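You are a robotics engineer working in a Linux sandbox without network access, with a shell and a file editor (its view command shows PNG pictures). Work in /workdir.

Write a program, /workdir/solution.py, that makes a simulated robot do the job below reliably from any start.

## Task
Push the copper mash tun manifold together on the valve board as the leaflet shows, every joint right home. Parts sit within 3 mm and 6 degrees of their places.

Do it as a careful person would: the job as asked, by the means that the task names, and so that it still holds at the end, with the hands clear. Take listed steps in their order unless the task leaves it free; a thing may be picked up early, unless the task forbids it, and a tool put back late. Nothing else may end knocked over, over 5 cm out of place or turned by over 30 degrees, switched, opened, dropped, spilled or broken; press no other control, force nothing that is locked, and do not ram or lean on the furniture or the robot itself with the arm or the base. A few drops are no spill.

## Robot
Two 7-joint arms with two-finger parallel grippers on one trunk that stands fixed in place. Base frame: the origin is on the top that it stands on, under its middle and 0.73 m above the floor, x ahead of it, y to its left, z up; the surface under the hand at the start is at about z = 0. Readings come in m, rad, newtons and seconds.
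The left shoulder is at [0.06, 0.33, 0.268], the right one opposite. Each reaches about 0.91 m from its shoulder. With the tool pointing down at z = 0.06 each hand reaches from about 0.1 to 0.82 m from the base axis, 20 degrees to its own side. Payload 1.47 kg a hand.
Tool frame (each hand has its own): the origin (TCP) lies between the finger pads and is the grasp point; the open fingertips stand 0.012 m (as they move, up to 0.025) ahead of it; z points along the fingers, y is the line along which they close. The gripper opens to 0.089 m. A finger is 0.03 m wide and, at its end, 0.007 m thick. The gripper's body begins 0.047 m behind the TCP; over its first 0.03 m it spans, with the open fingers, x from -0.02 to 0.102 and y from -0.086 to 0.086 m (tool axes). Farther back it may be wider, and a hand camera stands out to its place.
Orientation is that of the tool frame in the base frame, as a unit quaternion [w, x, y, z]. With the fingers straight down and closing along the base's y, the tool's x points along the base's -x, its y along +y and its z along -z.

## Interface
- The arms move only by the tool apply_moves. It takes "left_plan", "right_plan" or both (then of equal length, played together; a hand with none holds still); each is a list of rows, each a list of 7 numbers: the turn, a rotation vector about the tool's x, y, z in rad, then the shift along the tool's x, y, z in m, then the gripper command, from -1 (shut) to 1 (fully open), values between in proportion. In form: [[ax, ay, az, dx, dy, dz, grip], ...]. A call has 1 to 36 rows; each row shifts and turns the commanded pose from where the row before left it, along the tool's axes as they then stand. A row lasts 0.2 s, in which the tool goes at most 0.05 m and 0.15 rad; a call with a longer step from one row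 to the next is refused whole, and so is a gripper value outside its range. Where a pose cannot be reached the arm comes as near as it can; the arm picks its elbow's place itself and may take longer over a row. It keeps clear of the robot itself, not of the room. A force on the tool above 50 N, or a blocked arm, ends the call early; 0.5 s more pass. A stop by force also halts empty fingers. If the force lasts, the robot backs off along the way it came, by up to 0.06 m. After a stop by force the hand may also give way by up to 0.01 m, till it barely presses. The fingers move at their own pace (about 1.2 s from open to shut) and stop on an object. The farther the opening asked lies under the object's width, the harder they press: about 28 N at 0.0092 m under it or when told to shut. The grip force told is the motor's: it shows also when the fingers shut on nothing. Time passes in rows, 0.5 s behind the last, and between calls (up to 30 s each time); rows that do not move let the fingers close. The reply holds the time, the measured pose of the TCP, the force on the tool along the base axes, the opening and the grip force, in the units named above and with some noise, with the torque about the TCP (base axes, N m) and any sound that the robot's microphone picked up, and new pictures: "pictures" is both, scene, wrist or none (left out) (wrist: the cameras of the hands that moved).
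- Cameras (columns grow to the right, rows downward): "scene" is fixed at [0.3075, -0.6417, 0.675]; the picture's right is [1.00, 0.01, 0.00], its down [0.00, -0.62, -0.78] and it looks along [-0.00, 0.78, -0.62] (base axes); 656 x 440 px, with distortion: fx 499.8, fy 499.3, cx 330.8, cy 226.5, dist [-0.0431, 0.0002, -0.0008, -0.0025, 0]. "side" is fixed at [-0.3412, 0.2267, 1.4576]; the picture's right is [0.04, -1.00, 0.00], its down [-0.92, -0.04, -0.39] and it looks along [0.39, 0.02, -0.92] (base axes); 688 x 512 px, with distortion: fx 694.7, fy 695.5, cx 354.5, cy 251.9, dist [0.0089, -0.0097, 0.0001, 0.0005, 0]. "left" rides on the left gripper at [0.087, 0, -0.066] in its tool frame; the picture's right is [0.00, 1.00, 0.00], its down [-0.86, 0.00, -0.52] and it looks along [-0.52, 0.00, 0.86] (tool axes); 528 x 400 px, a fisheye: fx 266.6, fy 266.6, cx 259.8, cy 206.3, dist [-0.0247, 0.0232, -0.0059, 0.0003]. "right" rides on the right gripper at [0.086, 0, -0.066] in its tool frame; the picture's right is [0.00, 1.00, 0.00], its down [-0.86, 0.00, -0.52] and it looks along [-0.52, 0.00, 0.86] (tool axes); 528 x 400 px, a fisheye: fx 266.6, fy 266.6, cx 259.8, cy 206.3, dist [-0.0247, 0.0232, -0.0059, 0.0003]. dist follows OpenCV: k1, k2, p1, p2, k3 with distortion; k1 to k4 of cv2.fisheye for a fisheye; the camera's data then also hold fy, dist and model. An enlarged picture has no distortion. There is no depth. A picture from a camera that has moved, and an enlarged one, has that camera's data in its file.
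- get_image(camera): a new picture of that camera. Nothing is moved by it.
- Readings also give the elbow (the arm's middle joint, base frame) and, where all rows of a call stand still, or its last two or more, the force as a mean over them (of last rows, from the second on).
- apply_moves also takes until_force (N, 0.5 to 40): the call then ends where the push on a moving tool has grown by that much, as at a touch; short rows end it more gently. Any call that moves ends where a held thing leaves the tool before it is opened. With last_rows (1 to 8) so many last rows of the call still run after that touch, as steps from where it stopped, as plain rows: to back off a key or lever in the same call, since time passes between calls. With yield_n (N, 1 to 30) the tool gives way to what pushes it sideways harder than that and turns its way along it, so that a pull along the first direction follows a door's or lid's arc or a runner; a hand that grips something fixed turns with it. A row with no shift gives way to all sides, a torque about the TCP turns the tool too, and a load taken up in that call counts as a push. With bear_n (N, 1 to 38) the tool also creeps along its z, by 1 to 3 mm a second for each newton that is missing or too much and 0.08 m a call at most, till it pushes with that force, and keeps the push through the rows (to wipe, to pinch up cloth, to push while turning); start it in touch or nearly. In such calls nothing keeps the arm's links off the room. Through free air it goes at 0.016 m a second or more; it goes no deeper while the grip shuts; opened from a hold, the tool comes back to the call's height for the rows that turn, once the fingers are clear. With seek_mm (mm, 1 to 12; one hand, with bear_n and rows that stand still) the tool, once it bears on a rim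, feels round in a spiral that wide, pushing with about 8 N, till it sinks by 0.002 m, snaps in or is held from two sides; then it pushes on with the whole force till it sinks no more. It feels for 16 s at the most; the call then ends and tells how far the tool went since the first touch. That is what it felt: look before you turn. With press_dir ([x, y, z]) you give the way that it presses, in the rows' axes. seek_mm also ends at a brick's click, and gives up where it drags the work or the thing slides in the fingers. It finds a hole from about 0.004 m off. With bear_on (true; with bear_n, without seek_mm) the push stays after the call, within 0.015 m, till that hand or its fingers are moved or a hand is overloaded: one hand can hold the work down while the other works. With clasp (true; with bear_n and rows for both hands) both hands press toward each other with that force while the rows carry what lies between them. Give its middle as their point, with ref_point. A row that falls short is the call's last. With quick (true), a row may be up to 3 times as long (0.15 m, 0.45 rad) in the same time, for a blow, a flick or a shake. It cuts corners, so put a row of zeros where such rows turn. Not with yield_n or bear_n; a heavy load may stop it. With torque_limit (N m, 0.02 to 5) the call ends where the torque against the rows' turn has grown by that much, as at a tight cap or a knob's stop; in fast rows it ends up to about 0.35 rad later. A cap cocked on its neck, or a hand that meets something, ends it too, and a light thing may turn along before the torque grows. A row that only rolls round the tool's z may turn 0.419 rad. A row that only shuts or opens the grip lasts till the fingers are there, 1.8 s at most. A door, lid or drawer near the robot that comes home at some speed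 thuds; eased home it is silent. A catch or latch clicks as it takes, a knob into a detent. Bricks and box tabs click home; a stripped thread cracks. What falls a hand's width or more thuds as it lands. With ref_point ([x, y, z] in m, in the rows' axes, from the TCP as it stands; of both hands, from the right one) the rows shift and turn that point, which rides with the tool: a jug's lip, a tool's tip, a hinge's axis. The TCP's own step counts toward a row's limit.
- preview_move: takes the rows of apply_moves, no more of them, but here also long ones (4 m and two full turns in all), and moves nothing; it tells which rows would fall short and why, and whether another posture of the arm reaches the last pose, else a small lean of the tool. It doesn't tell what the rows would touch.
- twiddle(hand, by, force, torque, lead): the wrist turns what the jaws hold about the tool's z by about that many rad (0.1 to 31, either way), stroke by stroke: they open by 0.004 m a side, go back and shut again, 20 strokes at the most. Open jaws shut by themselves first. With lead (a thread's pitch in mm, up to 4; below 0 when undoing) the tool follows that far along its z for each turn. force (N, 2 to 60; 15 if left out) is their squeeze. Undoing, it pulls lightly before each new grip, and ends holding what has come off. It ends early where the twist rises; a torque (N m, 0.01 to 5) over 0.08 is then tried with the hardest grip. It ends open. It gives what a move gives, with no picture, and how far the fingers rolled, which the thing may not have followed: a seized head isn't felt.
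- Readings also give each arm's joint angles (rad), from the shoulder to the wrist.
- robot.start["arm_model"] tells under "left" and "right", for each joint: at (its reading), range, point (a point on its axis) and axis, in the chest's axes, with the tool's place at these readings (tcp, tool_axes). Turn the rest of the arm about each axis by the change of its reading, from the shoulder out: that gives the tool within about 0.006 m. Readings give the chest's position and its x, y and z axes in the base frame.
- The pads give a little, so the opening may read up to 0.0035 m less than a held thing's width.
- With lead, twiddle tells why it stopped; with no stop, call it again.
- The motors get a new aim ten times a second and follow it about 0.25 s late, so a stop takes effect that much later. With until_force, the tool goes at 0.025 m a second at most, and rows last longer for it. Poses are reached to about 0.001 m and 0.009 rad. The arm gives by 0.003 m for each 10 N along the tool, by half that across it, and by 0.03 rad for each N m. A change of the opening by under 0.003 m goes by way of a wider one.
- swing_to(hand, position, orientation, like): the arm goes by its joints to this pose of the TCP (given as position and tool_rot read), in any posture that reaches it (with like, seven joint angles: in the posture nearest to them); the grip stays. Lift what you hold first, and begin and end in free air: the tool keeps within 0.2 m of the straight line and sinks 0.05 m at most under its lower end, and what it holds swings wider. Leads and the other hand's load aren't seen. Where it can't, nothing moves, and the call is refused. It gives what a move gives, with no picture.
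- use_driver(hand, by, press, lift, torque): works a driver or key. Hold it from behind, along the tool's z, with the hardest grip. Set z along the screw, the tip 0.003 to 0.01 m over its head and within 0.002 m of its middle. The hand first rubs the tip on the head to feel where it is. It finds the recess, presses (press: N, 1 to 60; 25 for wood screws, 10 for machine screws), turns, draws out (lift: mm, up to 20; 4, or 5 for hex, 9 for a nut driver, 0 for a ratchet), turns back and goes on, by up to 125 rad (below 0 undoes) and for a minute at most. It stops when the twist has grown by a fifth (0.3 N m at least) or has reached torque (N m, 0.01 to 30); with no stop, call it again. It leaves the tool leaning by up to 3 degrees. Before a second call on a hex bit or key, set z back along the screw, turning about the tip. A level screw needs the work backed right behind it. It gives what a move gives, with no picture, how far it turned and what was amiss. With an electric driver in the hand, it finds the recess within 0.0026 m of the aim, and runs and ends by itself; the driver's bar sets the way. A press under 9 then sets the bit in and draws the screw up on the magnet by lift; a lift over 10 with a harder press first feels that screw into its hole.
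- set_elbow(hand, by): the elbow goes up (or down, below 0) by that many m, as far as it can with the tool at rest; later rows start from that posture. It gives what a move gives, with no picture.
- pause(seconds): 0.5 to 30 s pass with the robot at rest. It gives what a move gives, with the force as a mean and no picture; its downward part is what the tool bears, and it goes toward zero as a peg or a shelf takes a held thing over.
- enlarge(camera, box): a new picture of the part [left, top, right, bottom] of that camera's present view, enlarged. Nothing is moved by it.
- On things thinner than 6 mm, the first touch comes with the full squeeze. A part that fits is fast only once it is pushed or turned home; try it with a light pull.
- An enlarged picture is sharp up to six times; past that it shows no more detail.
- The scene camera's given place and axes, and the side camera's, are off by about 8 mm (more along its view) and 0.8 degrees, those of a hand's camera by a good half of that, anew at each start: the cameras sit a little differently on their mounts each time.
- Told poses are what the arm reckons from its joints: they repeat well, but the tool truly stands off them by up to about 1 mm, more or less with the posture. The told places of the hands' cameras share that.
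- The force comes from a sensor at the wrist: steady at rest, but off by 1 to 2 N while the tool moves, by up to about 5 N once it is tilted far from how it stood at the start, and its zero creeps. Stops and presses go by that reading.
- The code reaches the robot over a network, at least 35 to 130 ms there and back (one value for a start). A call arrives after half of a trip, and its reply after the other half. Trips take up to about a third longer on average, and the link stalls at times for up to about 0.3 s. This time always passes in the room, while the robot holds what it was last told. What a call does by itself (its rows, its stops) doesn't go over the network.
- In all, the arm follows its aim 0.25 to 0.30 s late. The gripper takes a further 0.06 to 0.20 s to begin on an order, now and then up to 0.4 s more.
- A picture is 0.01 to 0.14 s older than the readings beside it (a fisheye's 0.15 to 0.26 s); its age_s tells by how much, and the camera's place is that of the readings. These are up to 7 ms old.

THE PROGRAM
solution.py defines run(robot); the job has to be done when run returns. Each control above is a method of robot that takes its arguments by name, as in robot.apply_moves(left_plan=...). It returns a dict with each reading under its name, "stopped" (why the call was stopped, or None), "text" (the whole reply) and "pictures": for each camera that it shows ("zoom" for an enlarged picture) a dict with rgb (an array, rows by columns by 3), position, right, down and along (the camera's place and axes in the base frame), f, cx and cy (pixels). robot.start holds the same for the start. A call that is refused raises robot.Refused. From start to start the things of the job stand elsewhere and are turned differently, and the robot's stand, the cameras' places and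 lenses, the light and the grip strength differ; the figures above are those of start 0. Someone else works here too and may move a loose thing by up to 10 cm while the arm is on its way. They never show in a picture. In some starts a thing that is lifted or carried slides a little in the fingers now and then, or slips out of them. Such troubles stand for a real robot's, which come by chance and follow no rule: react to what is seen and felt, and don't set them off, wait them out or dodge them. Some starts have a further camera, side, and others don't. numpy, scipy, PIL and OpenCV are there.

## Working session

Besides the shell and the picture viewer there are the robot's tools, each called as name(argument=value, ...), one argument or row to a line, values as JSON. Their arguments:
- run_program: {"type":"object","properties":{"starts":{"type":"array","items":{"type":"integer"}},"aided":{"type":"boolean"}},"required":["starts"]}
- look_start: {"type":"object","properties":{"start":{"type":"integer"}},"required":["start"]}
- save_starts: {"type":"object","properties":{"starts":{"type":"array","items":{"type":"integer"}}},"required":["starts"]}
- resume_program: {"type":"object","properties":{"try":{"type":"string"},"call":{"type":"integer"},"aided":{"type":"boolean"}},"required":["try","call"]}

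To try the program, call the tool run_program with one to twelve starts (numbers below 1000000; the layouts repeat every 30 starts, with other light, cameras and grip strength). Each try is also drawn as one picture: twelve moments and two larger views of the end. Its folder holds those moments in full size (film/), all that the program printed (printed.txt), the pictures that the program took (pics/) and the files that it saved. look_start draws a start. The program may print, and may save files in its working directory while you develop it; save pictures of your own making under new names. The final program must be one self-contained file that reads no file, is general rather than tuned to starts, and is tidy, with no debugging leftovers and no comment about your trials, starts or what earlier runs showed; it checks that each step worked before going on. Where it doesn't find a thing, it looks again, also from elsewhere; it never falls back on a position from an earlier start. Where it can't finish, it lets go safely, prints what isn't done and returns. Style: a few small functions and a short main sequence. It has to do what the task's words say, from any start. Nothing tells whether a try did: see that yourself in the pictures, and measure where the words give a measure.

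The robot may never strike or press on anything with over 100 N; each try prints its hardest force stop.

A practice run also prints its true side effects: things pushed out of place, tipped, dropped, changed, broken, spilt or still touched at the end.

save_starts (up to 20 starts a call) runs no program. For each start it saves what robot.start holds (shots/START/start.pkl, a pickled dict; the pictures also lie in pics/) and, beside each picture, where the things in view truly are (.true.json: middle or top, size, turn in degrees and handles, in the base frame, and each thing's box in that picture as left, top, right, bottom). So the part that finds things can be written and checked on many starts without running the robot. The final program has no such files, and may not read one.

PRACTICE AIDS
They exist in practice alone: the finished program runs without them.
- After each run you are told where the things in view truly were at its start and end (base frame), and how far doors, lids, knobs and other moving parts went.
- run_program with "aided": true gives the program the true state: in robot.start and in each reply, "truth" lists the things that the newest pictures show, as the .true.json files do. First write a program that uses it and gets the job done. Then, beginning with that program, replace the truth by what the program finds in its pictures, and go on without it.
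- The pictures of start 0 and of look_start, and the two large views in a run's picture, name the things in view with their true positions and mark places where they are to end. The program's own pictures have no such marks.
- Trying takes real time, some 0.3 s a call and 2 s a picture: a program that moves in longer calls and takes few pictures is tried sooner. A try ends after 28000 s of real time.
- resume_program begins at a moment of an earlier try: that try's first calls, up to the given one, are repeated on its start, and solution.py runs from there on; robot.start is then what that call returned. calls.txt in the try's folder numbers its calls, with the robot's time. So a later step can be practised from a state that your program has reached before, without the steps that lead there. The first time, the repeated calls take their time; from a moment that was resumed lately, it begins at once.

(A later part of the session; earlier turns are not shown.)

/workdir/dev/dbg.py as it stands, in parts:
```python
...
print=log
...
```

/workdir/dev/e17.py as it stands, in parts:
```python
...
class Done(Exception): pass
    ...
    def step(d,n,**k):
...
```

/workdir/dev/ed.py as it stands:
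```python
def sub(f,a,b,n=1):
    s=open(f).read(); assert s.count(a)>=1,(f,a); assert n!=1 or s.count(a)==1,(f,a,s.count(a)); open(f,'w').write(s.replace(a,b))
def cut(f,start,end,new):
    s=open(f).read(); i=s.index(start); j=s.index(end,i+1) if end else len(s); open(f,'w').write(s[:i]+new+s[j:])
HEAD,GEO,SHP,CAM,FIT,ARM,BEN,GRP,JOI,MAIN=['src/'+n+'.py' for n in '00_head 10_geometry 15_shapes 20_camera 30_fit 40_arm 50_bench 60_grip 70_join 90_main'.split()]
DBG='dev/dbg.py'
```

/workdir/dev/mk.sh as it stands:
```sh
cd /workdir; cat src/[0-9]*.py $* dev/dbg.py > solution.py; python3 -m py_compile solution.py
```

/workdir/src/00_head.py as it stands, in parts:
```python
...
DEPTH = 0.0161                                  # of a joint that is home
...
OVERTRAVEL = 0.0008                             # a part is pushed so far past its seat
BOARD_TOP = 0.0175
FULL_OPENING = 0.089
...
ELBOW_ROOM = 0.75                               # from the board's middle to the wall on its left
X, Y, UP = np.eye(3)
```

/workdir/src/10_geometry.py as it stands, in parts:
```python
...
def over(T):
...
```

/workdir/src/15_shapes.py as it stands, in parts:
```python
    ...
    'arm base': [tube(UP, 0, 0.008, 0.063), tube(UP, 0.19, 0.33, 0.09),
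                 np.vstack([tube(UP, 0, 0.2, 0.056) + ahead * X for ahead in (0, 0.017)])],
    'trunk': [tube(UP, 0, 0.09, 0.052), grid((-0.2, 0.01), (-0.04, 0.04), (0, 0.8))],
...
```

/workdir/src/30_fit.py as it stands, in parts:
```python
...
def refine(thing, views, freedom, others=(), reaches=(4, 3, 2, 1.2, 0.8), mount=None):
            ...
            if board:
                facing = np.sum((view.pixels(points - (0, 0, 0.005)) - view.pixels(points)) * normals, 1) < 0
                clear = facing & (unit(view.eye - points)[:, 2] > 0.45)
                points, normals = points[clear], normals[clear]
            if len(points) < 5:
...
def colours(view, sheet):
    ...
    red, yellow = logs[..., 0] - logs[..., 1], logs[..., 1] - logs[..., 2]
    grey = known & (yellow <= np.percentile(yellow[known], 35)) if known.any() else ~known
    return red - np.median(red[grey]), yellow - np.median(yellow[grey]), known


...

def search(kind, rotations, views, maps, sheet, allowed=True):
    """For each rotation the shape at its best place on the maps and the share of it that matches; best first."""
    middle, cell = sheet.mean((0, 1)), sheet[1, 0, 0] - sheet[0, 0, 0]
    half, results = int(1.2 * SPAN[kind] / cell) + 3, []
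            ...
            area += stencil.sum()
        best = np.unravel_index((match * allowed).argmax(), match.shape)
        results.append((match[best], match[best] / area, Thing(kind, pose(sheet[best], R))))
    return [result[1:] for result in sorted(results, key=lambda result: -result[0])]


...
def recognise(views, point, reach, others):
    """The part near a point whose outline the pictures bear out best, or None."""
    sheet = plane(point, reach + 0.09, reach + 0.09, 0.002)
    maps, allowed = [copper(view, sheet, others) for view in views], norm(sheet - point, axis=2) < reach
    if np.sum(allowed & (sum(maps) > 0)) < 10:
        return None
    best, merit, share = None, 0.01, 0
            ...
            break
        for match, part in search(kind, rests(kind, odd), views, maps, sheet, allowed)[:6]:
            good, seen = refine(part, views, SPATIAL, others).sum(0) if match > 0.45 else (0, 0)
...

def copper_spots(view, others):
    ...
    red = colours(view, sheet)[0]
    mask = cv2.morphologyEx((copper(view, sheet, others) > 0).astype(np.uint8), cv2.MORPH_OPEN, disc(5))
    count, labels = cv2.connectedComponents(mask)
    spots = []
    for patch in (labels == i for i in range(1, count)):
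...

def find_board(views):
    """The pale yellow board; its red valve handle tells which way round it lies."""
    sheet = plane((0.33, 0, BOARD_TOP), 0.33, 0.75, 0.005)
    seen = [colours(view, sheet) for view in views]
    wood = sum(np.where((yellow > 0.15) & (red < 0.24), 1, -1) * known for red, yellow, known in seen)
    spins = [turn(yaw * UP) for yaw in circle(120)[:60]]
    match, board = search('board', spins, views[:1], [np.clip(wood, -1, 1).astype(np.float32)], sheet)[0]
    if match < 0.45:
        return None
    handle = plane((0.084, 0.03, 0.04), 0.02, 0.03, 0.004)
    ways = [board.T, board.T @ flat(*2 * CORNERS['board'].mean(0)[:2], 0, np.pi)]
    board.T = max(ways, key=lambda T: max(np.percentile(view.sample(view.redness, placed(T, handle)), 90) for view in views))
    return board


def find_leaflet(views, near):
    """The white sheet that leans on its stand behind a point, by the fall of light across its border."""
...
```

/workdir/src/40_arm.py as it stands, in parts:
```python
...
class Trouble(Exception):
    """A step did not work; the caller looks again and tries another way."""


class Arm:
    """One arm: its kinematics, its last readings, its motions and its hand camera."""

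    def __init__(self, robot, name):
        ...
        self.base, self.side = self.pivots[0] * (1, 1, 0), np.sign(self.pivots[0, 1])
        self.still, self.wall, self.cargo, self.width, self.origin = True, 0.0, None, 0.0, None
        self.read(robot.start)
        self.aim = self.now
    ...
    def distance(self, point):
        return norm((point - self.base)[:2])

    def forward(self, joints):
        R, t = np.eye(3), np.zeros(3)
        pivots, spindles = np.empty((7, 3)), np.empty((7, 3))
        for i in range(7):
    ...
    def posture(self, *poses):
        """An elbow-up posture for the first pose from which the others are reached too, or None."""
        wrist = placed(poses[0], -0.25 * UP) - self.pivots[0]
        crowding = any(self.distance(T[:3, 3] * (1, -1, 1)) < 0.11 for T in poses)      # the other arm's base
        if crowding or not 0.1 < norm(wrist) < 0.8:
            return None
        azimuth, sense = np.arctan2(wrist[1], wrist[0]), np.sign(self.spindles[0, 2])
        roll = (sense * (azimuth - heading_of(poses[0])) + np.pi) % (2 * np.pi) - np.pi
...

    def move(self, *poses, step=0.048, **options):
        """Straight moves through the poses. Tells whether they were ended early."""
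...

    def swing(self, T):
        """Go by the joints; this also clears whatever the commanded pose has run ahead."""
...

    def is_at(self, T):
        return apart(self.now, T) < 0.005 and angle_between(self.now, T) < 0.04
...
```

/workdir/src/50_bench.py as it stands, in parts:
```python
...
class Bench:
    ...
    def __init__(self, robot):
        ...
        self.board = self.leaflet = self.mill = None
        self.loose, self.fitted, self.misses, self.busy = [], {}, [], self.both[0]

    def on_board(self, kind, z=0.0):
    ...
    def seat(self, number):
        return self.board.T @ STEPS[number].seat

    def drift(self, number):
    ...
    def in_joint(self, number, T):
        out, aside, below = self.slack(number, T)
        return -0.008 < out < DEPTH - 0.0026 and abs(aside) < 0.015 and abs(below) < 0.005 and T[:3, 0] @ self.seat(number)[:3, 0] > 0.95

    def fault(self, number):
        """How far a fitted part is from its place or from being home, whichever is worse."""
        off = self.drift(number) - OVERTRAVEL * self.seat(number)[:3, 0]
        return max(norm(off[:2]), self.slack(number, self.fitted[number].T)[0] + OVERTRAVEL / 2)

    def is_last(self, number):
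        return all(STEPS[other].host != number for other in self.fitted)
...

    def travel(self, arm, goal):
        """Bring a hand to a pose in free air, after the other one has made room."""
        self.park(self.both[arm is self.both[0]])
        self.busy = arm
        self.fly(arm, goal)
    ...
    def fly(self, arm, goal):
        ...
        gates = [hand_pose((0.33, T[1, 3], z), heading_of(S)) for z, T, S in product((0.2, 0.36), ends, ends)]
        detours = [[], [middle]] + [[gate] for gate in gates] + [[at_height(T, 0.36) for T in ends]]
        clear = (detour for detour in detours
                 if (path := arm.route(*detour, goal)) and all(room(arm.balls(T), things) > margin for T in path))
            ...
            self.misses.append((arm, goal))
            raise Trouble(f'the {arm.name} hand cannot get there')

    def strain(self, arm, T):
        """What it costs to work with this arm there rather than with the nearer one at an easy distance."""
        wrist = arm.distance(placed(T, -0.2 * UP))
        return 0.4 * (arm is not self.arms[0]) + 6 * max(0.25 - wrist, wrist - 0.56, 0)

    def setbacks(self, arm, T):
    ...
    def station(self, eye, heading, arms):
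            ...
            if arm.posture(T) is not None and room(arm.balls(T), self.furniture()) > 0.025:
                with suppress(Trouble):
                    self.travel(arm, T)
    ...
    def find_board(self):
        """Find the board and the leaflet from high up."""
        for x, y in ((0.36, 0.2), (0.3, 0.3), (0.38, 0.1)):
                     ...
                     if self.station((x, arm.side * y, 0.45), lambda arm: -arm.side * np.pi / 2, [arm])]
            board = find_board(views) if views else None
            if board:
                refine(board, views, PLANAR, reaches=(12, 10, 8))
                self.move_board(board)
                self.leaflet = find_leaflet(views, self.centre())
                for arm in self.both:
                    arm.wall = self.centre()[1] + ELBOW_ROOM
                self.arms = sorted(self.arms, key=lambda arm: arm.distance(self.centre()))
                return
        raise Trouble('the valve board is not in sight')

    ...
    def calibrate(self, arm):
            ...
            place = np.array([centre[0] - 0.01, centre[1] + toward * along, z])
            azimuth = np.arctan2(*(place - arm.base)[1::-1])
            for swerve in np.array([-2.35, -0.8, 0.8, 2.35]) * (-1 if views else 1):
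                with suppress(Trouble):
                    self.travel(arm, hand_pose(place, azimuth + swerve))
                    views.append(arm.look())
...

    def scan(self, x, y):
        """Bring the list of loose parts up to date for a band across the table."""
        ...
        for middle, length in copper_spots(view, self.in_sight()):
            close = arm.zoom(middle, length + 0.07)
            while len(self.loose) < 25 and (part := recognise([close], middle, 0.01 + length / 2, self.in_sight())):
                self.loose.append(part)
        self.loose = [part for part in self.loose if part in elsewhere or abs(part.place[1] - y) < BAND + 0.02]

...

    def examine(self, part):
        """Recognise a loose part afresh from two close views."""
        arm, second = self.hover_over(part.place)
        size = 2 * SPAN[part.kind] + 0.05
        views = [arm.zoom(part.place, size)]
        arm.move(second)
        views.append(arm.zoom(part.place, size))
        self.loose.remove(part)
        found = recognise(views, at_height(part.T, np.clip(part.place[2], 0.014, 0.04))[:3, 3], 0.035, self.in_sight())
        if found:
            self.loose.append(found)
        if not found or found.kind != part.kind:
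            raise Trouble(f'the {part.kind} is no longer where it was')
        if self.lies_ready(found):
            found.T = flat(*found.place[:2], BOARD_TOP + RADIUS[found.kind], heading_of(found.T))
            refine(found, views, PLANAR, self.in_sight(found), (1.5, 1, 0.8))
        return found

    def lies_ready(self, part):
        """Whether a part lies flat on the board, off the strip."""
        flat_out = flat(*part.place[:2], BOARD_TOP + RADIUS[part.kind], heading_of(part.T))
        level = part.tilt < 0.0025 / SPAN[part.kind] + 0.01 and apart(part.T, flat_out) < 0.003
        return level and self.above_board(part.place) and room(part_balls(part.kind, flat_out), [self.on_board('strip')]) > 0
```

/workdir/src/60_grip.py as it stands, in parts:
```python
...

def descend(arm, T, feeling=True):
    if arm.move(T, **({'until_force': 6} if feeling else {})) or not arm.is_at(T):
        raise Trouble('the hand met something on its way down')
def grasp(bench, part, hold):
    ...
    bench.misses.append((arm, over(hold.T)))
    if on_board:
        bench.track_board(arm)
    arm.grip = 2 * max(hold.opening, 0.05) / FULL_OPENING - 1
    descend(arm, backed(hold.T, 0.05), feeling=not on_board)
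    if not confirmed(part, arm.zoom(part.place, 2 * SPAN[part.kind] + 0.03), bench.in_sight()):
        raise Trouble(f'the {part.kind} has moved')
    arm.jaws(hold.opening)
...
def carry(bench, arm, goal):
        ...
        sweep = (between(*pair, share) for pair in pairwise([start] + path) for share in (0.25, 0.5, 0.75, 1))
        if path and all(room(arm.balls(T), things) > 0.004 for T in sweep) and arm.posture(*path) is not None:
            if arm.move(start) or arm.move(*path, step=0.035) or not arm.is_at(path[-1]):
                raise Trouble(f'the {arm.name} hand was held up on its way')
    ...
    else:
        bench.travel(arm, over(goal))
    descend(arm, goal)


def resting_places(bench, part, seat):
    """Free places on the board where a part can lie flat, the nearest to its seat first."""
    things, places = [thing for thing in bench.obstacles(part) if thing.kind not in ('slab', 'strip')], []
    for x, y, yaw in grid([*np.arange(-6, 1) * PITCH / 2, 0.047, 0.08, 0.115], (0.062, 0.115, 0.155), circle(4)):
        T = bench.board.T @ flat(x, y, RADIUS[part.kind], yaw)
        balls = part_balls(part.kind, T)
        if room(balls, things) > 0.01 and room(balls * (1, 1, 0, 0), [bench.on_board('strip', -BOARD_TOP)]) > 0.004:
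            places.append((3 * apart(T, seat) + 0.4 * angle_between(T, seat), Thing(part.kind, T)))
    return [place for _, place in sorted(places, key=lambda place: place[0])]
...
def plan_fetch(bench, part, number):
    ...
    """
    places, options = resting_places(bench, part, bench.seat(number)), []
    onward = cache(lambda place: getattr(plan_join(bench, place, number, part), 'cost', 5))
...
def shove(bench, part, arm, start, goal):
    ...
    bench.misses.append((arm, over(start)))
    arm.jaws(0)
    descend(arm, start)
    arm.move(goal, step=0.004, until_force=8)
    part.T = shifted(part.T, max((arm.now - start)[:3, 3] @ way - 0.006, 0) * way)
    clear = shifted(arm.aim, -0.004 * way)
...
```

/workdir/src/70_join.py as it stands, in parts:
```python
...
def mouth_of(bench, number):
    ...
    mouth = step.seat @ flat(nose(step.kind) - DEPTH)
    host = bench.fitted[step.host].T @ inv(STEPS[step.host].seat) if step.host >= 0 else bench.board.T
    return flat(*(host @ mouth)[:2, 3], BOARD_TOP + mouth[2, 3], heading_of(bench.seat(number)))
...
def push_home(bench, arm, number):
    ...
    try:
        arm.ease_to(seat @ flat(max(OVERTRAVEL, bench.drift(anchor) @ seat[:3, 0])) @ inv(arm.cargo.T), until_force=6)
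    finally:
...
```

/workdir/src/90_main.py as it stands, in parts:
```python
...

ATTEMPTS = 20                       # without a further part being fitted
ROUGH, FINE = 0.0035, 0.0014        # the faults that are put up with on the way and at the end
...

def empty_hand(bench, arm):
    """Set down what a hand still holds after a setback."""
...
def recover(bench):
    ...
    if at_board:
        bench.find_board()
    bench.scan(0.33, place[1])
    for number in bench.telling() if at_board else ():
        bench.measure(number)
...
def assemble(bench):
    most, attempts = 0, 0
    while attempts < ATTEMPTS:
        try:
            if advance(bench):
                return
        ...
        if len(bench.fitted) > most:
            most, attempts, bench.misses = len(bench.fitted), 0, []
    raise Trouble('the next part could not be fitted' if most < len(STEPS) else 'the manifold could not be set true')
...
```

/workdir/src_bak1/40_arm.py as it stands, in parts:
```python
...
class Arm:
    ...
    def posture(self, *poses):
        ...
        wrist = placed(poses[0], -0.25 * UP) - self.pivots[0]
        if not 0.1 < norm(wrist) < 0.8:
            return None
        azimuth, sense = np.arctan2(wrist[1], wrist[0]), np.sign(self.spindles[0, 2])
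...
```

```bash
cd /workdir && rm -rf src_bak3 && cp -r src src_bak3 && python3 - <<'E'
exec(open('dev/ed.py').read())
# --- fitting
sub(FIT,"""                facing = np.sum((view.pixels(points - (0, 0, 0.005)) - view.pixels(points)) * normals, 1) < 0
                clear = facing & (unit(view.eye - points)[:, 2] > 0.45)
""","""                clear = unit(view.eye - points)[:, 2] > 0.55
                clear &= view.sample(cv2.dilate(view.cover(others), disc(11)), np.vstack([points, UP])[None])[0, :-1] == 0
""")
sub(FIT,"""    grey = known & (yellow <= np.percentile(yellow[known], 35)) if known.any() else ~known
""","""    lit = known & (logs[..., 1] > np.percentile(logs[known, 1], 75) - 0.8) if known.any() else ~known
    grey = lit & (yellow <= np.percentile(yellow[lit], 35))
""")
sub(FIT,'''def search(kind, rotations, views, maps, sheet, allowed=True):
    """For each rotation the shape at its best place on the maps and the share of it that matches; best first."""
''','''def search(kind, rotations, views, maps, sheet, spot=None):
    """For each rotation the shape at its best place on the maps and the share of it that matches; best first.

    With a spot, which is a mask on the sheet, only those places count at which the shape touches it.
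    """
''')
sub(FIT,"""        best = np.unravel_index((match * allowed).argmax(), match.shape)
""","""        touching = spot is None or cv2.filter2D(np.float32(spot), -1, stencil, borderType=cv2.BORDER_CONSTANT) > 0.5
        best = np.unravel_index((match * touching).argmax(), match.shape)
""")
sub(FIT,'''    """The part near a point whose outline the pictures bear out best, or None."""
    sheet = plane(point, reach + 0.09, reach + 0.09, 0.002)
    maps, allowed = [copper(view, sheet, others) for view in views], norm(sheet - point, axis=2) < reach
    if np.sum(allowed & (sum(maps) > 0)) < 10:
''','''    """Of the parts that come within reach of a point, the one whose outline the pictures bear out best; or None."""
    sheet = plane(point, reach + 0.1, reach + 0.1, 0.002)
    maps = [copper(view, sheet, others) for view in views]
    spot = (norm(sheet - point, axis=2) < reach) & (sum(maps) > 0)
    if spot.sum() < 15:
''')
sub(FIT,"views, maps, sheet, allowed)[:6]","views, maps, sheet, spot)[:6]")
sub(FIT,"""    mask = cv2.morphologyEx((copper(view, sheet, others) > 0).astype(np.uint8), cv2.MORPH_OPEN, disc(5))
    count, labels = cv2.connectedComponents(mask)
""","""    mask = cv2.morphologyEx(np.uint8(copper(view, sheet, others) > 0), cv2.MORPH_OPEN, disc(3))
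    mask = cv2.morphologyEx(cv2.morphologyEx(mask, cv2.MORPH_CLOSE, disc(7)), cv2.MORPH_OPEN, disc(5))
    count, labels = cv2.connectedComponents(mask)
""")
cut(FIT,"def find_board(views):","def find_leaflet",'''def find_board(views):
    """The pale yellow board, if its edges bear it out. Its red valve handle tells which way round it lies."""
    sheet, handle = plane((0.33, 0, BOARD_TOP), 0.33, 0.75, 0.005), plane((0.084, 0.03, 0.04), 0.02, 0.03, 0.004)
    woods = [np.where((yellow > 0.15) & (red < 0.24), 1, -1) * known for red, yellow, known in (colours(view, sheet) for view in views)]
    for wood in [np.clip(sum(woods), -1, 1)] + woods:
        board = search('board', [turn(yaw * UP) for yaw in circle(120)[:60]], views[:1], [np.float32(wood)], sheet)[0][1]
        good, seen = refine(board, views, PLANAR, reaches=(12, 10, 8, 4, 3)).sum(0)
        ways = [board.T, board.T @ flat(*2 * CORNERS['board'].mean(0)[:2], 0, np.pi)]
        reds = [max(np.percentile(view.sample(view.logs, placed(T, handle)) @ (1, -2, 1), 90) for view in views) for T in ways]
        if good > max(0.6 * seen, 0.5) and max(reds) > 0.3:
            return Thing('board', ways[np.argmax(reds)])
    return None


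''')
sub(SHP,"np.vstack([tube(UP, 0, 0.2, 0.056) + ahead * X for ahead in (0, 0.017)])","np.vstack([tube(UP, 0, 0.2, 0.06) + ahead * X for ahead in (0, 0.017)])")
# --- arm
sub(ARM,'''tries another way."""
''','''tries another way."""


class OutOfReach(Trouble):
    """The arm has no way there; no harm is done."""
''')
sub(ARM,"""        crowding = any(self.distance(T[:3, 3] * (1, -1, 1)) < 0.11 for T in poses)      # the other arm's base
        if crowding or not 0.1 < norm(wrist) < 0.8:
""","""        if not 0.1 < norm(wrist) < 0.8:
""")
sub(ARM,'''    def move(self, *poses, step=0.048, **options):''','''    def follows(self, *poses):
        """Whether the robot reckons that straight moves through the poses keep clear of its own body."""
        return 'fall short' not in self.robot.preview_move(**{self.name + '_plan': self.rows(poses, 0.048)[:36]})['text']

    def move(self, *poses, step=0.048, **options):''')
cut(ARM,"    def swing(self, T):","    def is_at",'''    def swing_to(self, T, joints):
        """Go by the joints; this also clears whatever the commanded pose has run ahead. Tells whether it was stopped."""
        x, y, z, w = Rotation.from_matrix(T[:3, :3]).as_quat()
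        reply = self.robot.swing_to(hand=self.name, position=T[:3, 3].tolist(), orientation=[w, x, y, z], like=joints.tolist())
        self.still, stopped = False, self.read(reply)
        self.aim = self.now
        return stopped

    def swing(self, T):
        """Swing to a pose and tell whether it was reached. An arm that meets something goes back."""
        before, joints = (self.now, self.joints), self.posture(T)
        try:
            stopped = self.swing_to(T, self.joints if joints is None else joints)
        except self.robot.Refused:
            return False
        if stopped:
            self.bumps += 1
            with suppress(self.robot.Refused):
                self.swing_to(*before)
            raise Trouble(f'the {self.name} arm met something')
        return self.is_at(T)

''')
sub(ARM,"        self.still, self.wall, self.cargo, self.width, self.origin = True, 0.0, None, 0.0, None\n","        self.still, self.wall, self.bumps = True, 0.0, 0\n        self.cargo, self.width, self.origin = None, 0.0, None\n")
sub(ARM,'''        return norm((point - self.base)[:2])
''','''        return norm((point - self.base)[:2])

    def azimuth(self, point):
        return np.arctan2(*(point - self.base)[1::-1])
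''')
sub(ARM,"azimuth, sense = np.arctan2(wrist[1], wrist[0]), np.sign(self.spindles[0, 2])","azimuth, sense = self.azimuth(wrist), np.sign(self.spindles[0, 2])")
sub(ARM,"""        wrist = placed(poses[0], -0.25 * UP) - self.pivots[0]
        if not 0.1 < norm(wrist) < 0.8:""","""        wrist = placed(poses[0], -0.25 * UP)
        if not 0.1 < norm(wrist - self.pivots[0]) < 0.8:""")
# --- bench
sub(BEN,"""        self.loose, self.fitted, self.misses, self.busy = [], {}, [], self.both[0]
""","""        self.loose, self.fitted, self.busy = [], {}, self.both[0]
        self.misses, self.visits = [], []       # the hovering poses and the parts' places that this step has tried
""")
sub(BEN,'''        return self.board.T @ STEPS[number].seat
''','''        """Where the part of a step is pushed to: a little deeper into its joints than the drawing has it."""
        drawn = STEPS[number].seat
        return self.board.T @ shifted(drawn, OVERTRAVEL * np.array([1, 0.7 * drawn[1, 0], 0]))
''')
sub(BEN,"""        off = self.drift(number) - OVERTRAVEL * self.seat(number)[:3, 0]
        return max(norm(off[:2]), self.slack(number, self.fitted[number].T)[0] + OVERTRAVEL / 2)
""","""        return max(norm(self.drift(number)[:2]), self.slack(number, self.fitted[number].T)[0])
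""")
sub(BEN,"-0.008 < out < DEPTH - 0.0026 and","-0.008 < out < DEPTH - 0.002 and")
sub(BEN,"""        detours = [[], [middle]] + [[gate] for gate in gates] + [[at_height(T, 0.36) for T in ends]]
""","""        fronts = [hand_pose(arm.base + (0.28, 0, 0.22), heading_of(T) - arm.azimuth(T[:3, 3])) for T in ends]
        detours = [[], [middle], *([gate] for gate in gates + fronts), fronts, [at_height(T, 0.36) for T in ends]]
""")
sub(BEN,"raise Trouble(f'the {arm.name} hand cannot get there')","raise OutOfReach(f'the {arm.name} hand cannot get there')")
sub(BEN,"""        wrist = arm.distance(placed(T, -0.2 * UP))
        return 0.4 * (arm is not self.arms[0]) + 6 * max(0.25 - wrist, wrist - 0.56, 0)
""","""        own, other = (each.distance(placed(T, -0.2 * UP)) for each in (arm, self.other(arm)))
        return 0.4 * (arm is not self.arms[0]) + 6 * max(0.25 - own, own - 0.56, 0) + 10 * max(0.23 - other, 0)
""")
sub(BEN,"""        self.park(self.both[arm is self.both[0]])
""","""        self.park(self.other(arm))
""")
sub(BEN,"""    def travel(self, arm, goal):""","""    def other(self, arm):
        return self.both[arm is self.both[0]]

    def travel(self, arm, goal):""")
s=open(BEN).read(); s=s.replace("with suppress(Trouble):","with suppress(OutOfReach):"); open(BEN,'w').write(s)
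sub(BEN,"""            board = find_board(views) if views else None
            if board:
                refine(board, views, PLANAR, reaches=(12, 10, 8))
                self.move_board(board)
                self.leaflet = find_leaflet(views, self.centre())
                for arm in self.both:
                    arm.wall = self.centre()[1] + ELBOW_ROOM
                self.arms = sorted(self.arms, key=lambda arm: arm.distance(self.centre()))
                return
""","""            if board := views and find_board(views):
                self.move_board(board)
                return views
""")
sub(BEN,'"""Find the board and the leaflet from high up."""','"""Find the board from high up; gives the views."""')
sub(BEN,"""            azimuth = np.arctan2(*(place - arm.base)[1::-1])
""","")
sub(BEN,"hand_pose(place, azimuth + swerve)","hand_pose(place, arm.azimuth(place) + swerve)")
sub(BEN,"""            close = arm.zoom(middle, length + 0.07)
            while len(self.loose) < 25 and (part := recognise([close], middle, 0.01 + length / 2, self.in_sight())):
                self.loose.append(part)
""","""            self.sort_out([arm.zoom(middle, length + 0.08)], middle, length / 2)
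""")
sub(BEN,"""    def scan(self, x, y):""",'''    def sort_out(self, views, point, reach):
        """Add the unknown parts near a point to the loose ones; gives them."""
        found = []
        while len(found) < 6 and (part := recognise(views, point, reach, self.in_sight())):
            found.append(part)
            self.loose.append(part)
        return found

    def scan(self, x, y):''')
cut(BEN,"    def examine(self, part):","    def lies_ready",'''    def examine(self, part):
        """Recognise a loose part and those that touch it afresh from two close views; gives it, or None if it is not there."""
        self.visits.append(part.place)
        arm, second = self.hover_over(part.place)
        views = [arm.zoom(part.place, SPAN[part.kind] + 0.12)]
        arm.move(second)
        views.append(arm.zoom(part.place, SPAN[part.kind] + 0.12))
        self.loose = [other for other in self.loose if room(part_balls(other.kind, other.T), [part]) > 0.002]
        found = self.sort_out(views, at_height(part.T, np.clip(part.place[2], 0.014, 0.04))[:3, 3], SPAN[part.kind] / 2 + 0.015)
        same = min((each for each in found if each.kind == part.kind), key=lambda each: apart(each.T, part.T), default=None)
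        if same and self.lies_ready(same):
            same.T = flat(*same.place[:2], BOARD_TOP + RADIUS[same.kind], heading_of(same.T))
            refine(same, views, PLANAR, self.in_sight(same), (1.5, 1, 0.8))
        return same

    def tries(self, part):
        return sum(norm(part.place - place) < 0.025 for place in self.visits)

''')
sub(BEN,"apart(part.T, flat_out) < 0.003","apart(part.T, flat_out) < 0.005")
# --- grip
sub(GRP,"""def descend(arm, T, feeling=True):
    if arm.move""","""def make_sure(arm, *poses):
    if not arm.follows(*poses):
        raise OutOfReach(f'the {arm.name} arm would meet the robot itself')


def descend(arm, T, feeling=True):
    if arm.move""")
sub(GRP,"""    if on_board:
        bench.track_board(arm)
    arm.grip = 2 * max(hold.opening, 0.05) / FULL_OPENING - 1
""","""    if on_board:
        bench.track_board(arm)
    arm.grip = 2 * hold.opening / FULL_OPENING - 1
    make_sure(arm, hold.T)
    arm.grip = 2 * max(hold.opening, 0.05) / FULL_OPENING - 1
""")
sub(GRP,"""        if path and all(room(arm.balls(T), things) > 0.004 for T in sweep) and arm.posture(*path) is not None:
""","""        free = path and all(room(arm.balls(T), things) > 0.004 for T in sweep)
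        if free and arm.posture(*path) is not None and arm.follows(start, *path, goal):
""")
sub(GRP,"""        bench.travel(arm, over(goal))
""","""        bench.travel(arm, over(goal))
        make_sure(arm, goal)
""")
sub(GRP,'''def resting_places(bench, part, seat):
    """Free places on the board where a part can lie flat, the nearest to its seat first."""
    things, places = [thing for thing in bench.obstacles(part) if thing.kind not in ('slab', 'strip')], []
''','''def resting_places(bench, part, number):
    """Free places on the board where a part can lie flat till its step comes, the nearest to its seat first."""
    things, places = [thing for thing in bench.obstacles(part) if thing.kind not in ('slab', 'strip')], []
    seat, sooner = bench.seat(number), [step for step in bench.missing() if step < number]
''')
sub(GRP,"""        if room(balls, things) > 0.01 and room(balls * (1, 1, 0, 0), [bench.on_board('strip', -BOARD_TOP)]) > 0.004:
""","""        free = room(balls, things) > 0.01 and not any(bench.in_the_way(Thing(part.kind, T), step) for step in sooner)
        if free and room(balls * (1, 1, 0, 0), [bench.on_board('strip', -BOARD_TOP)]) > 0.004:
""")
sub(GRP,"resting_places(bench, part, bench.seat(number)), []","resting_places(bench, part, number), []")
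sub(GRP,"""    arm.jaws(0)
    descend(arm, start)
""","""    arm.jaws(0)
    make_sure(arm, start, goal)
    descend(arm, start)
""")
sub(BEN,"""    def is_last(self, number):""",'''    def missing(self):
        return [number for number in range(len(STEPS)) if number not in self.fitted]

    def in_the_way(self, part, number):
        """Whether a part lies where that of a step has to go."""
        return room(part_balls(part.kind, part.T), [Thing(STEPS[number].kind, self.seat(number) @ flat(x)) for x in (0, -0.03)]) < 0.02

    def is_last(self, number):''')
# --- join
sub(JOI,"    host = bench.fitted[step.host].T @ inv(STEPS[step.host].seat) if step.host >= 0 else bench.board.T","    host = bench.fitted[step.host].T @ inv(STEPS[step.host].seat) if step.host in bench.fitted else bench.board.T")
sub(JOI,"flat(max(OVERTRAVEL, bench.drift(anchor) @ seat[:3, 0]))","flat(max(bench.drift(anchor) @ seat[:3, 0], 0))")
# --- main
cut(MAIN,"ATTEMPTS = 20","def empty_hand",'''ATTEMPTS, BUMPS = 25, 3             # without a further part being fitted; in all
ROUGH, FINE = 0.003, 0.0015         # the faults that are put up with on the way and at the end


def next_part(bench, number):
    """The loose part for a step that is nearest to hand; the table is searched anew if none is known."""
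    kind, seat = STEPS[number].kind, bench.seat(number)
    for x, shift in ((0.33, 0), (0.25, 0.1), (0.42, -0.1), (None, None)):
        if parts := [part for part in bench.loose if part.kind == kind]:
            return min(parts, key=lambda part: apart(part.T, seat) - bench.above_board(part.place) + 0.2 * bench.tries(part))
        if x:
            bench.survey(x, shift)
    raise Trouble(f'no loose {kind} is in sight')


def bring_on(bench, sought, number):
    """Bring a part one stage on toward a step's seat: out into the open, onto the board, or into its joint."""
    part, due = bench.examine(sought), number == bench.missing()[0]
    if not part:
        print(f'The {sought.kind} is not where it was seen.')
        if bench.tries(sought) == 1:
            bench.scan(0.3, sought.place[1])
    elif joined := due and [T for T in part.lies() if bench.in_joint(number, T)]:
        bench.loose.remove(part)
        bench.fitted[number] = Thing(part.kind, flat(*part.place[:2], bench.seat(number)[2, 3], heading_of(joined[0])))
    elif way := due and bench.lies_ready(part) and plan_join(bench, part, number):
        join(bench, part, number, way)
    elif way := plan_fetch(bench, part, number):
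        fetch(bench, part, *way)
    elif way := plan_shove(bench, part):
        shove(bench, part, *way)
    else:
        raise OutOfReach(f'no grip on the {part.kind} is free')


def advance(bench, attempts):
    """Do the next thing that the manifold needs. Tells whether it is whole and was found true all over."""
    missing = bench.missing()
    if not missing:
        return not any([put_right(bench, number, FINE + 0.0001 * min(attempts, 5)) for number in bench.telling()])
    if crooked := [number for number in bench.telling() if bench.fault(number) > ROUGH]:
        put_right(bench, crooked[0], ROUGH)
        return False
    part = next_part(bench, missing[0])
    strays = [other for other in bench.loose if other is not part and bench.in_the_way(other, missing[0])]
    if strays:
        bring_on(bench, strays[0], max((step for step in missing if STEPS[step].kind == strays[0].kind), default=missing[-1]))
    else:
        bring_on(bench, part, missing[0])
    return False


''')
sub(MAIN,"""    bench.find_board()
    bench.calibrate(bench.arms[0])
""","""    bench.leaflet = find_leaflet(bench.find_board(), bench.centre())
    bench.arms = sorted(bench.arms, key=lambda arm: arm.distance(bench.centre()))
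    for arm in bench.both:
        arm.wall = bench.centre()[1] + ELBOW_ROOM
    bench.calibrate(bench.arms[0])
""")
sub(MAIN,"""    while attempts < ATTEMPTS:
        try:
            if advance(bench):""","""    while attempts < ATTEMPTS and sum(arm.bumps for arm in bench.both) < BUMPS:
        try:
            if advance(bench, attempts):""")
sub(MAIN,"most, attempts, bench.misses = len(bench.fitted), 0, []","most, attempts, bench.misses, bench.visits = len(bench.fitted), 0, [], []")
E
grep -n "self.board:" src/50_bench.py; sh dev/mk.sh; python3 dev/t18.py 'runs/02[456]_start*' | cut -c1-150; python3 dev/t17.py 2>&1| tail -9 | head -3; for s in 9 8; do python3 dev/t19.py runs/026_start$s; done
```

```text
74:        if self.board:
runs/024_start0 ['005_left', '010_right'] (array([-0.   ,  0.001,  0.   ]), 0, array([1.2025, 1.225 ]))
runs/024_start6 ['005_left', '010_right'] (array([ 0.002, -0.   ,  0.   ]), 0, array([1.2057, 1.225 ]))
runs/024_start8 ['005_left', '010_right'] (array([-0.   , -0.001,  0.   ]), 0, array([1.199, 1.225]))
runs/024_start9 ['005_left', '010_right'] (array([-0.001,  0.001,  0.   ]), 0, array([1.2211, 1.295 ]))
runs/026_start0 ['005_left', '010_right'] (array([ 0., -0., -0.]), 0, array([1.2123, 1.225 ]))
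runs/026_start0 ['703_left', '707_right'] (array([0.   , 0.001, 0.   ]), 0, array([1.0328, 1.15  ]))
runs/026_start0 ['713_right'] None
runs/026_start6 ['005_left', '010_right'] (array([0.001, 0.001, 0.   ]), 0, array([1.2095, 1.225 ]))
runs/026_start6 ['305_left', '310_right'] (array([0.001, 0.001, 0.   ]), 0, array([1.0207, 1.035 ]))
runs/026_start8 ['005_left', '010_right'] (array([-0.001, -0.   ,  0.   ]), 0, array([1.2168, 1.225 ]))
runs/026_start8 ['787_left', '792_right'] (array([-0.001, -0.   ,  0.   ]), 0, array([0.9633, 1.025 ]))
runs/026_start9 ['005_left', '010_right'] (array([-0.   , -0.001,  0.   ]), 0, array([1.3493, 1.37  ]))
runs/026_start9 ['149_left', '153_right'] (array([-0.   , -0.001,  0.   ]), 0, array([1.312, 1.33 ]))
 [ 0.9988  0.0488 -0.     -0.2116]]
[[ 0.0487 -0.9988 -0.      0.4111]
 [ 0.9988  0.0487 -0.     -0.2116]]
1069_right [0.2 1.2 0. ] -0.21 [0.1106 0.115 ]
```

```bash
cd /workdir && ls src dev && wc -l src/*.py dev/dbg.py && cat src/0*.py src/1*.py
```

```text
dev:
ba.py
c1.py
corr0L.npy
dbg.py
e1.py
e10.py
e11.py
e12.py
e13.py
e14.py
e15.py
e16.py
e17.py
e2.py
e3.py
e4.py
e5.py
e6.py
e7.py
e8.py
e9.py
ed.py
geo.py
kin.py
lib0.py
lib1.py
m1.py
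m2.py
mk.sh
mont.py
off.py
p1.py
sh.sh
t1.py
t10.py
t11.py
t12.py
t13.py
t14.py
t15.py
t16.py
t17.py
t18.py
t19.py
t2.py
t20.py
t3.py
t4.py
t5.py
t6.py
t7.py
t8.py
t9.py
truth.py

src:
00_head.py
10_geometry.py
15_shapes.py
20_camera.py
30_fit.py
40_arm.py
50_bench.py
60_grip.py
70_join.py
90_main.py
   29 src/00_head.py
   78 src/10_geometry.py
  133 src/15_shapes.py
   94 src/20_camera.py
  214 src/30_fit.py
  199 src/40_arm.py
  251 src/50_bench.py
  246 src/60_grip.py
  114 src/70_join.py
  121 src/90_main.py
  124 dev/dbg.py
 1603 total
"""Assemble the copper mash tun manifold on its valve board, in the leaflet's order.

The hand cameras find the board and the parts by fitting their shapes to edges. Each part is first
laid flat on the board, gripped afresh, measured against its joint and pushed home. At the end the
whole manifold is measured, and whatever is off its place is put right.
"""
from collections import namedtuple
from contextlib import suppress
from functools import cache, cached_property
from itertools import islice, pairwise, product

import cv2
import numpy as np
from numpy.linalg import inv, norm
from scipy.spatial import ConvexHull
from scipy.spatial.transform import Rotation

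PIPE, SOCKET, WAIST = 0.011, 0.0133, 0.0124     # outer radii
SHOULDER, LEG = 0.014, 0.0308                   # from a fitting's middle to its sockets and their mouths
DEPTH = 0.0161                                  # of a joint that is home
AXIS = 0.0135                                   # height of the manifold's axes over the board
PITCH = 0.075                                   # between two branches
OVERTRAVEL = 0.0008                             # a part is pushed so far past its seat
BOARD_TOP = 0.0175
FULL_OPENING = 0.089
HOVER = 0.155                                   # height of the TCP between two places
ELBOW_ROOM = 0.75                               # from the board's middle to the wall on its left
X, Y, UP = np.eye(3)


# ---------------------------------------------------------------- geometry

def turn(vector):
    """Rotation matrix of a rotation vector."""
    return cv2.Rodrigues(np.asarray(vector, float))[0]


def angles(rotation):
    """Rotation vector of a rotation matrix."""
    return Rotation.from_matrix(rotation).as_rotvec()


def pose(place=(0, 0, 0), rotation=np.eye(3)):
    T = np.eye(4)
    T[:3, :3], T[:3, 3] = rotation, place
    return T


def flat(x=0.0, y=0.0, z=0.0, yaw=0.0):
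    return pose((x, y, z), turn(yaw * UP))


def hand_pose(place, heading, lean=0.0):
    """Fingers down, closing level, camera toward the heading; a positive lean lifts the camera."""
    return pose(place, turn(heading * UP) @ turn(np.pi * X) @ turn(lean * Y))


def shifted(T, by):
    return pose(T[:3, 3] + by, T[:3, :3])


def at_height(T, z):
    return shifted(T, (z - T[2, 3]) * UP)


def backed(T, rise):
    """A hand's pose drawn back along its fingers, or more steeply where they lean far, till it is so much higher."""
    aside = T[:2, 2] / T[2, 2]
    return shifted(T, rise * np.r_[aside / max(1, norm(aside) / 0.62), 1])


def over(T):
    return backed(T, HOVER - T[2, 3])


def between(A, B, share):
    twist = angles(B[:3, :3] @ A[:3, :3].T)
    return pose(A[:3, 3] + share * (B[:3, 3] - A[:3, 3]), turn(share * twist) @ A[:3, :3])


def placed(T, points):
    return np.asarray(points, float) @ T[:3, :3].T + T[:3, 3]


def heading_of(T):
    return np.arctan2(T[1, 0], T[0, 0])


def apart(A, B):
    return norm(A[:3, 3] - B[:3, 3])


def angle_between(A, B):
    return norm(angles(A[:3, :3].T @ B[:3, :3]))


def unit(vectors):
    return vectors / (norm(vectors, axis=-1, keepdims=True) + 1e-12)


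def grid(*ranges):
    return np.stack(np.meshgrid(*ranges, indexing='ij'), -1).reshape(-1, len(ranges)).astype(float)


def circle(count):
    return np.arange(count) * 2 * np.pi / count


# ---------------------------------------------------------------- shapes
# A shape is a list of convex solids, each given by its corner points. A part's x axis points
# toward the joint that it is pushed onto; the board's points along the main line to the valve.

def ring(middle, axis, radius):
    side, around = unit(np.cross(axis, UP + 1e-6 * Y)), circle(24)[:, None]
    return middle + radius * (np.cos(around) * side + np.sin(around) * np.cross(side, axis))


def tube(axis, start, end, radius):
    return np.vstack([ring(at * axis, axis, radius) for at in (start, end)])


BEND = np.vstack([ring(SHOULDER * (1 - np.array([np.sin(a), np.cos(a), 1])), np.cos(a) * X - np.sin(a) * Y, WAIST)
                  for a in circle(24)[:7]])
PARTS = {
    'tee': [tube(axis, SHOULDER, LEG, SOCKET) for axis in (X, -X, Y)]
    + [tube(X, -SHOULDER, SHOULDER, WAIST), tube(Y, 0, SHOULDER, WAIST)],
    'elbow': [tube(X, SHOULDER, LEG, SOCKET), tube(Y, SHOULDER, LEG, SOCKET), BEND],
    'short pipe': [tube(X, -0.0228, 0.0228, PIPE)],
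    'drilled pipe': [tube(X, -0.0748, 0.0748, PIPE)],
    'stop end': [tube(X, -0.007, 0.0108, SOCKET), tube(X, -0.0108, -0.007, WAIST)],
}
FITTINGS = ('tee', 'elbow')
SHEET_TOP = np.array([0.15, 0, 0.26])
SHAPES = {
    **PARTS,
    'board': [grid((-0.249, 0.1398), (-0.0318, 0.191), (-0.0011, -0.001))],
    'slab': [grid((-0.249, 0.1398), (-0.0318, 0.191), (-0.1, 0))],
    'strip': [grid((-0.246, 0.021), (0.1017, 0.1138), (-0.01, 0.0025))],
    'stub': [tube(X, LEG - DEPTH, 0.047, PIPE)],
    'valve': [grid((0.052, 0.137), (-0.025, 0.025), (0, 0.033)), tube(X, 0.043, 0.052, 0.016) + AXIS * UP,
              grid((0.073, 0.094), (-0.013, 0.067), (0.03, 0.04))],
    'leaflet': [np.vstack([grid((0, 0.17), (-0.212, 0.212), (0,)), grid((0, 0.02), (-0.212, 0.212), (0,)) + SHEET_TOP])],
    'mill': [grid((-0.075, 0.075), (side * 0.042, side * 0.0855), (-0.045, 0)) for side in (1, -1)]
    + [grid((side * 0.0215, side * 0.075), (-0.042, 0.042), (-0.045, 0)) for side in (1, -1)]
    + [tube(UP, 0, 0.073, 0.006) + foot for foot in grid((-0.055, 0.055), (-0.055, 0.055), (0,))],
    'arm base': [tube(UP, 0, 0.008, 0.063), tube(UP, 0.19, 0.33, 0.09),
                 np.vstack([tube(UP, 0, 0.2, 0.06) + ahead * X for ahead in (0, 0.017)])],
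    'trunk': [tube(UP, 0, 0.09, 0.052), grid((-0.2, 0.01), (-0.04, 0.04), (0, 0.8))],
    'table': [grid((-2, 2), (-2, 2), (-1, 0))],
    'wall': [grid((0, 1), (-2, 2), (0, 2))],
}
FACES = {kind: [np.unique(ConvexHull(solid).equations.round(6), axis=0) for solid in solids]
         for kind, solids in SHAPES.items()}
CORNERS = {kind: np.vstack(solids) for kind, solids in SHAPES.items()}
RADIUS = {kind: CORNERS[kind][:, 2].max() for kind in PARTS}
SPAN = {kind: norm(corners, axis=1).max() for kind, corners in CORNERS.items()}


class Thing:
    def __init__(self, kind, T):
        self.kind, self.T = kind, T

    @property
    def place(self):
        return self.T[:3, 3]

    @property
    def tilt(self):
        """How far a part is from lying flat."""
        return np.arccos(min(abs(self.T[2, 2]), 1)) if self.kind in FITTINGS else np.arcsin(min(abs(self.T[2, 0]), 1))

    def lies(self):
        """Its pose and, for a pipe, the one with the ends exchanged."""
        return [self.T, self.T @ flat(yaw=np.pi)] if self.kind.endswith('pipe') else [self.T]

    def solids(self):
        return [placed(self.T, solid) for solid in SHAPES[self.kind]]

    def right_side_up(self):
        """Of the poses that a part's symmetry makes alike, take the one whose z points upward."""
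        x, y, z = self.T[:3, :3].T
        if self.kind not in FITTINGS:
            y = unit(np.cross(UP + 1e-6 * Y, x))
        elif z[2] < 0:
            x, y = (-x, y) if self.kind == 'tee' else (y, x)
        self.T = pose(self.place, np.column_stack([x, y, np.cross(x, y)]))


def nose(kind):
    return CORNERS[kind][:, 0].max()


def solids_of(things):
    return [solid for thing in things for solid in thing.solids()]


def room(balls, things):
    """The least distance of balls (rows of x, y, z, radius) from the things."""
    least = 0.03
    for thing in things:
        local = (balls[:, :3] - thing.place) @ thing.T[:3, :3]
        near = norm(local, axis=1) - balls[:, 3] < SPAN[thing.kind] + least
        for faces in FACES[thing.kind] if near.any() else ():
            least = min(least, np.min((local[near] @ faces[:, :3].T + faces[:, 3]).max(1) - balls[near, 3]))
    return least


def fingertip(opening):
    """How far the fingertips stand ahead of the TCP."""
    return 0.025 - 0.013 * (max(opening - 0.018, 0) / 0.071) ** 2


def hand_solids(opening):
    """Fingers, knuckles and body in the tool's frame, as they hide things from the hand's camera."""
    y, z = opening / 2, fingertip(opening)
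    finger = np.vstack([grid((-0.015, 0.015), (y, y + 0.007), (z,)),
                        grid((-0.015, 0.015), (y, y + 0.013), (z - 0.015, z - 0.05))])
    knuckle = np.vstack([grid((-0.014, 0.014), (y - 0.004, y + 0.02), (z - 0.045,)),
                         grid((-0.01, 0.01), (0.02, y + 0.042), (-0.055, -0.075)),
                         grid((-0.01, 0.01), (0.02, 0.055), (-0.105,))])
    body = np.vstack([grid((-0.021, 0.021), (-0.05, 0.05), (-0.062,)), grid((-0.036, 0.036), (-0.05, 0.05), (-0.11,))])
    return [finger, finger * (1, -1, 1), knuckle, knuckle * (1, -1, 1), body]


def hand_balls(T, opening):
    """Balls that fill the fingers, the gripper, its camera and the wrist at a pose."""
    y, z, across = opening / 2, fingertip(opening), np.linspace(-0.015, 0.015, 7)
    side = np.vstack([grid(across, (y, y + 0.007), (z, z - 0.005, z - 0.01, z - 0.015), (0,)),
                      grid(across, (y, y + 0.013), (z - 0.02, z - 0.03, z - 0.04), (0,)),
                      (0, y + 0.008, z - 0.055, 0.016), (0, y + 0.026, -0.065, 0.017), (0, 0.03, -0.095, 0.028)])
    balls = np.vstack([side, side * (1, -1, 1, 1), (0.087, 0, -0.066, 0.02), (0.06, 0, -0.09, 0.018),
                       (-0.03, 0, -0.105, 0.027), grid((0,), (0,), (-0.11, -0.15, -0.2, -0.25), (0.046,))])
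    return np.column_stack([placed(T, balls[:, :3]), balls[:, 3]])


def part_balls(kind, T):
    corners = np.vstack([CORNERS[kind][::3], [solid.mean(0) for solid in SHAPES[kind]]])
    points = placed(T, np.vstack([corners * (share, 1, 1) for share in (1, 0.75, 0.5, 0.25, 0)]))
    return np.column_stack([points, np.zeros(len(points))])
```

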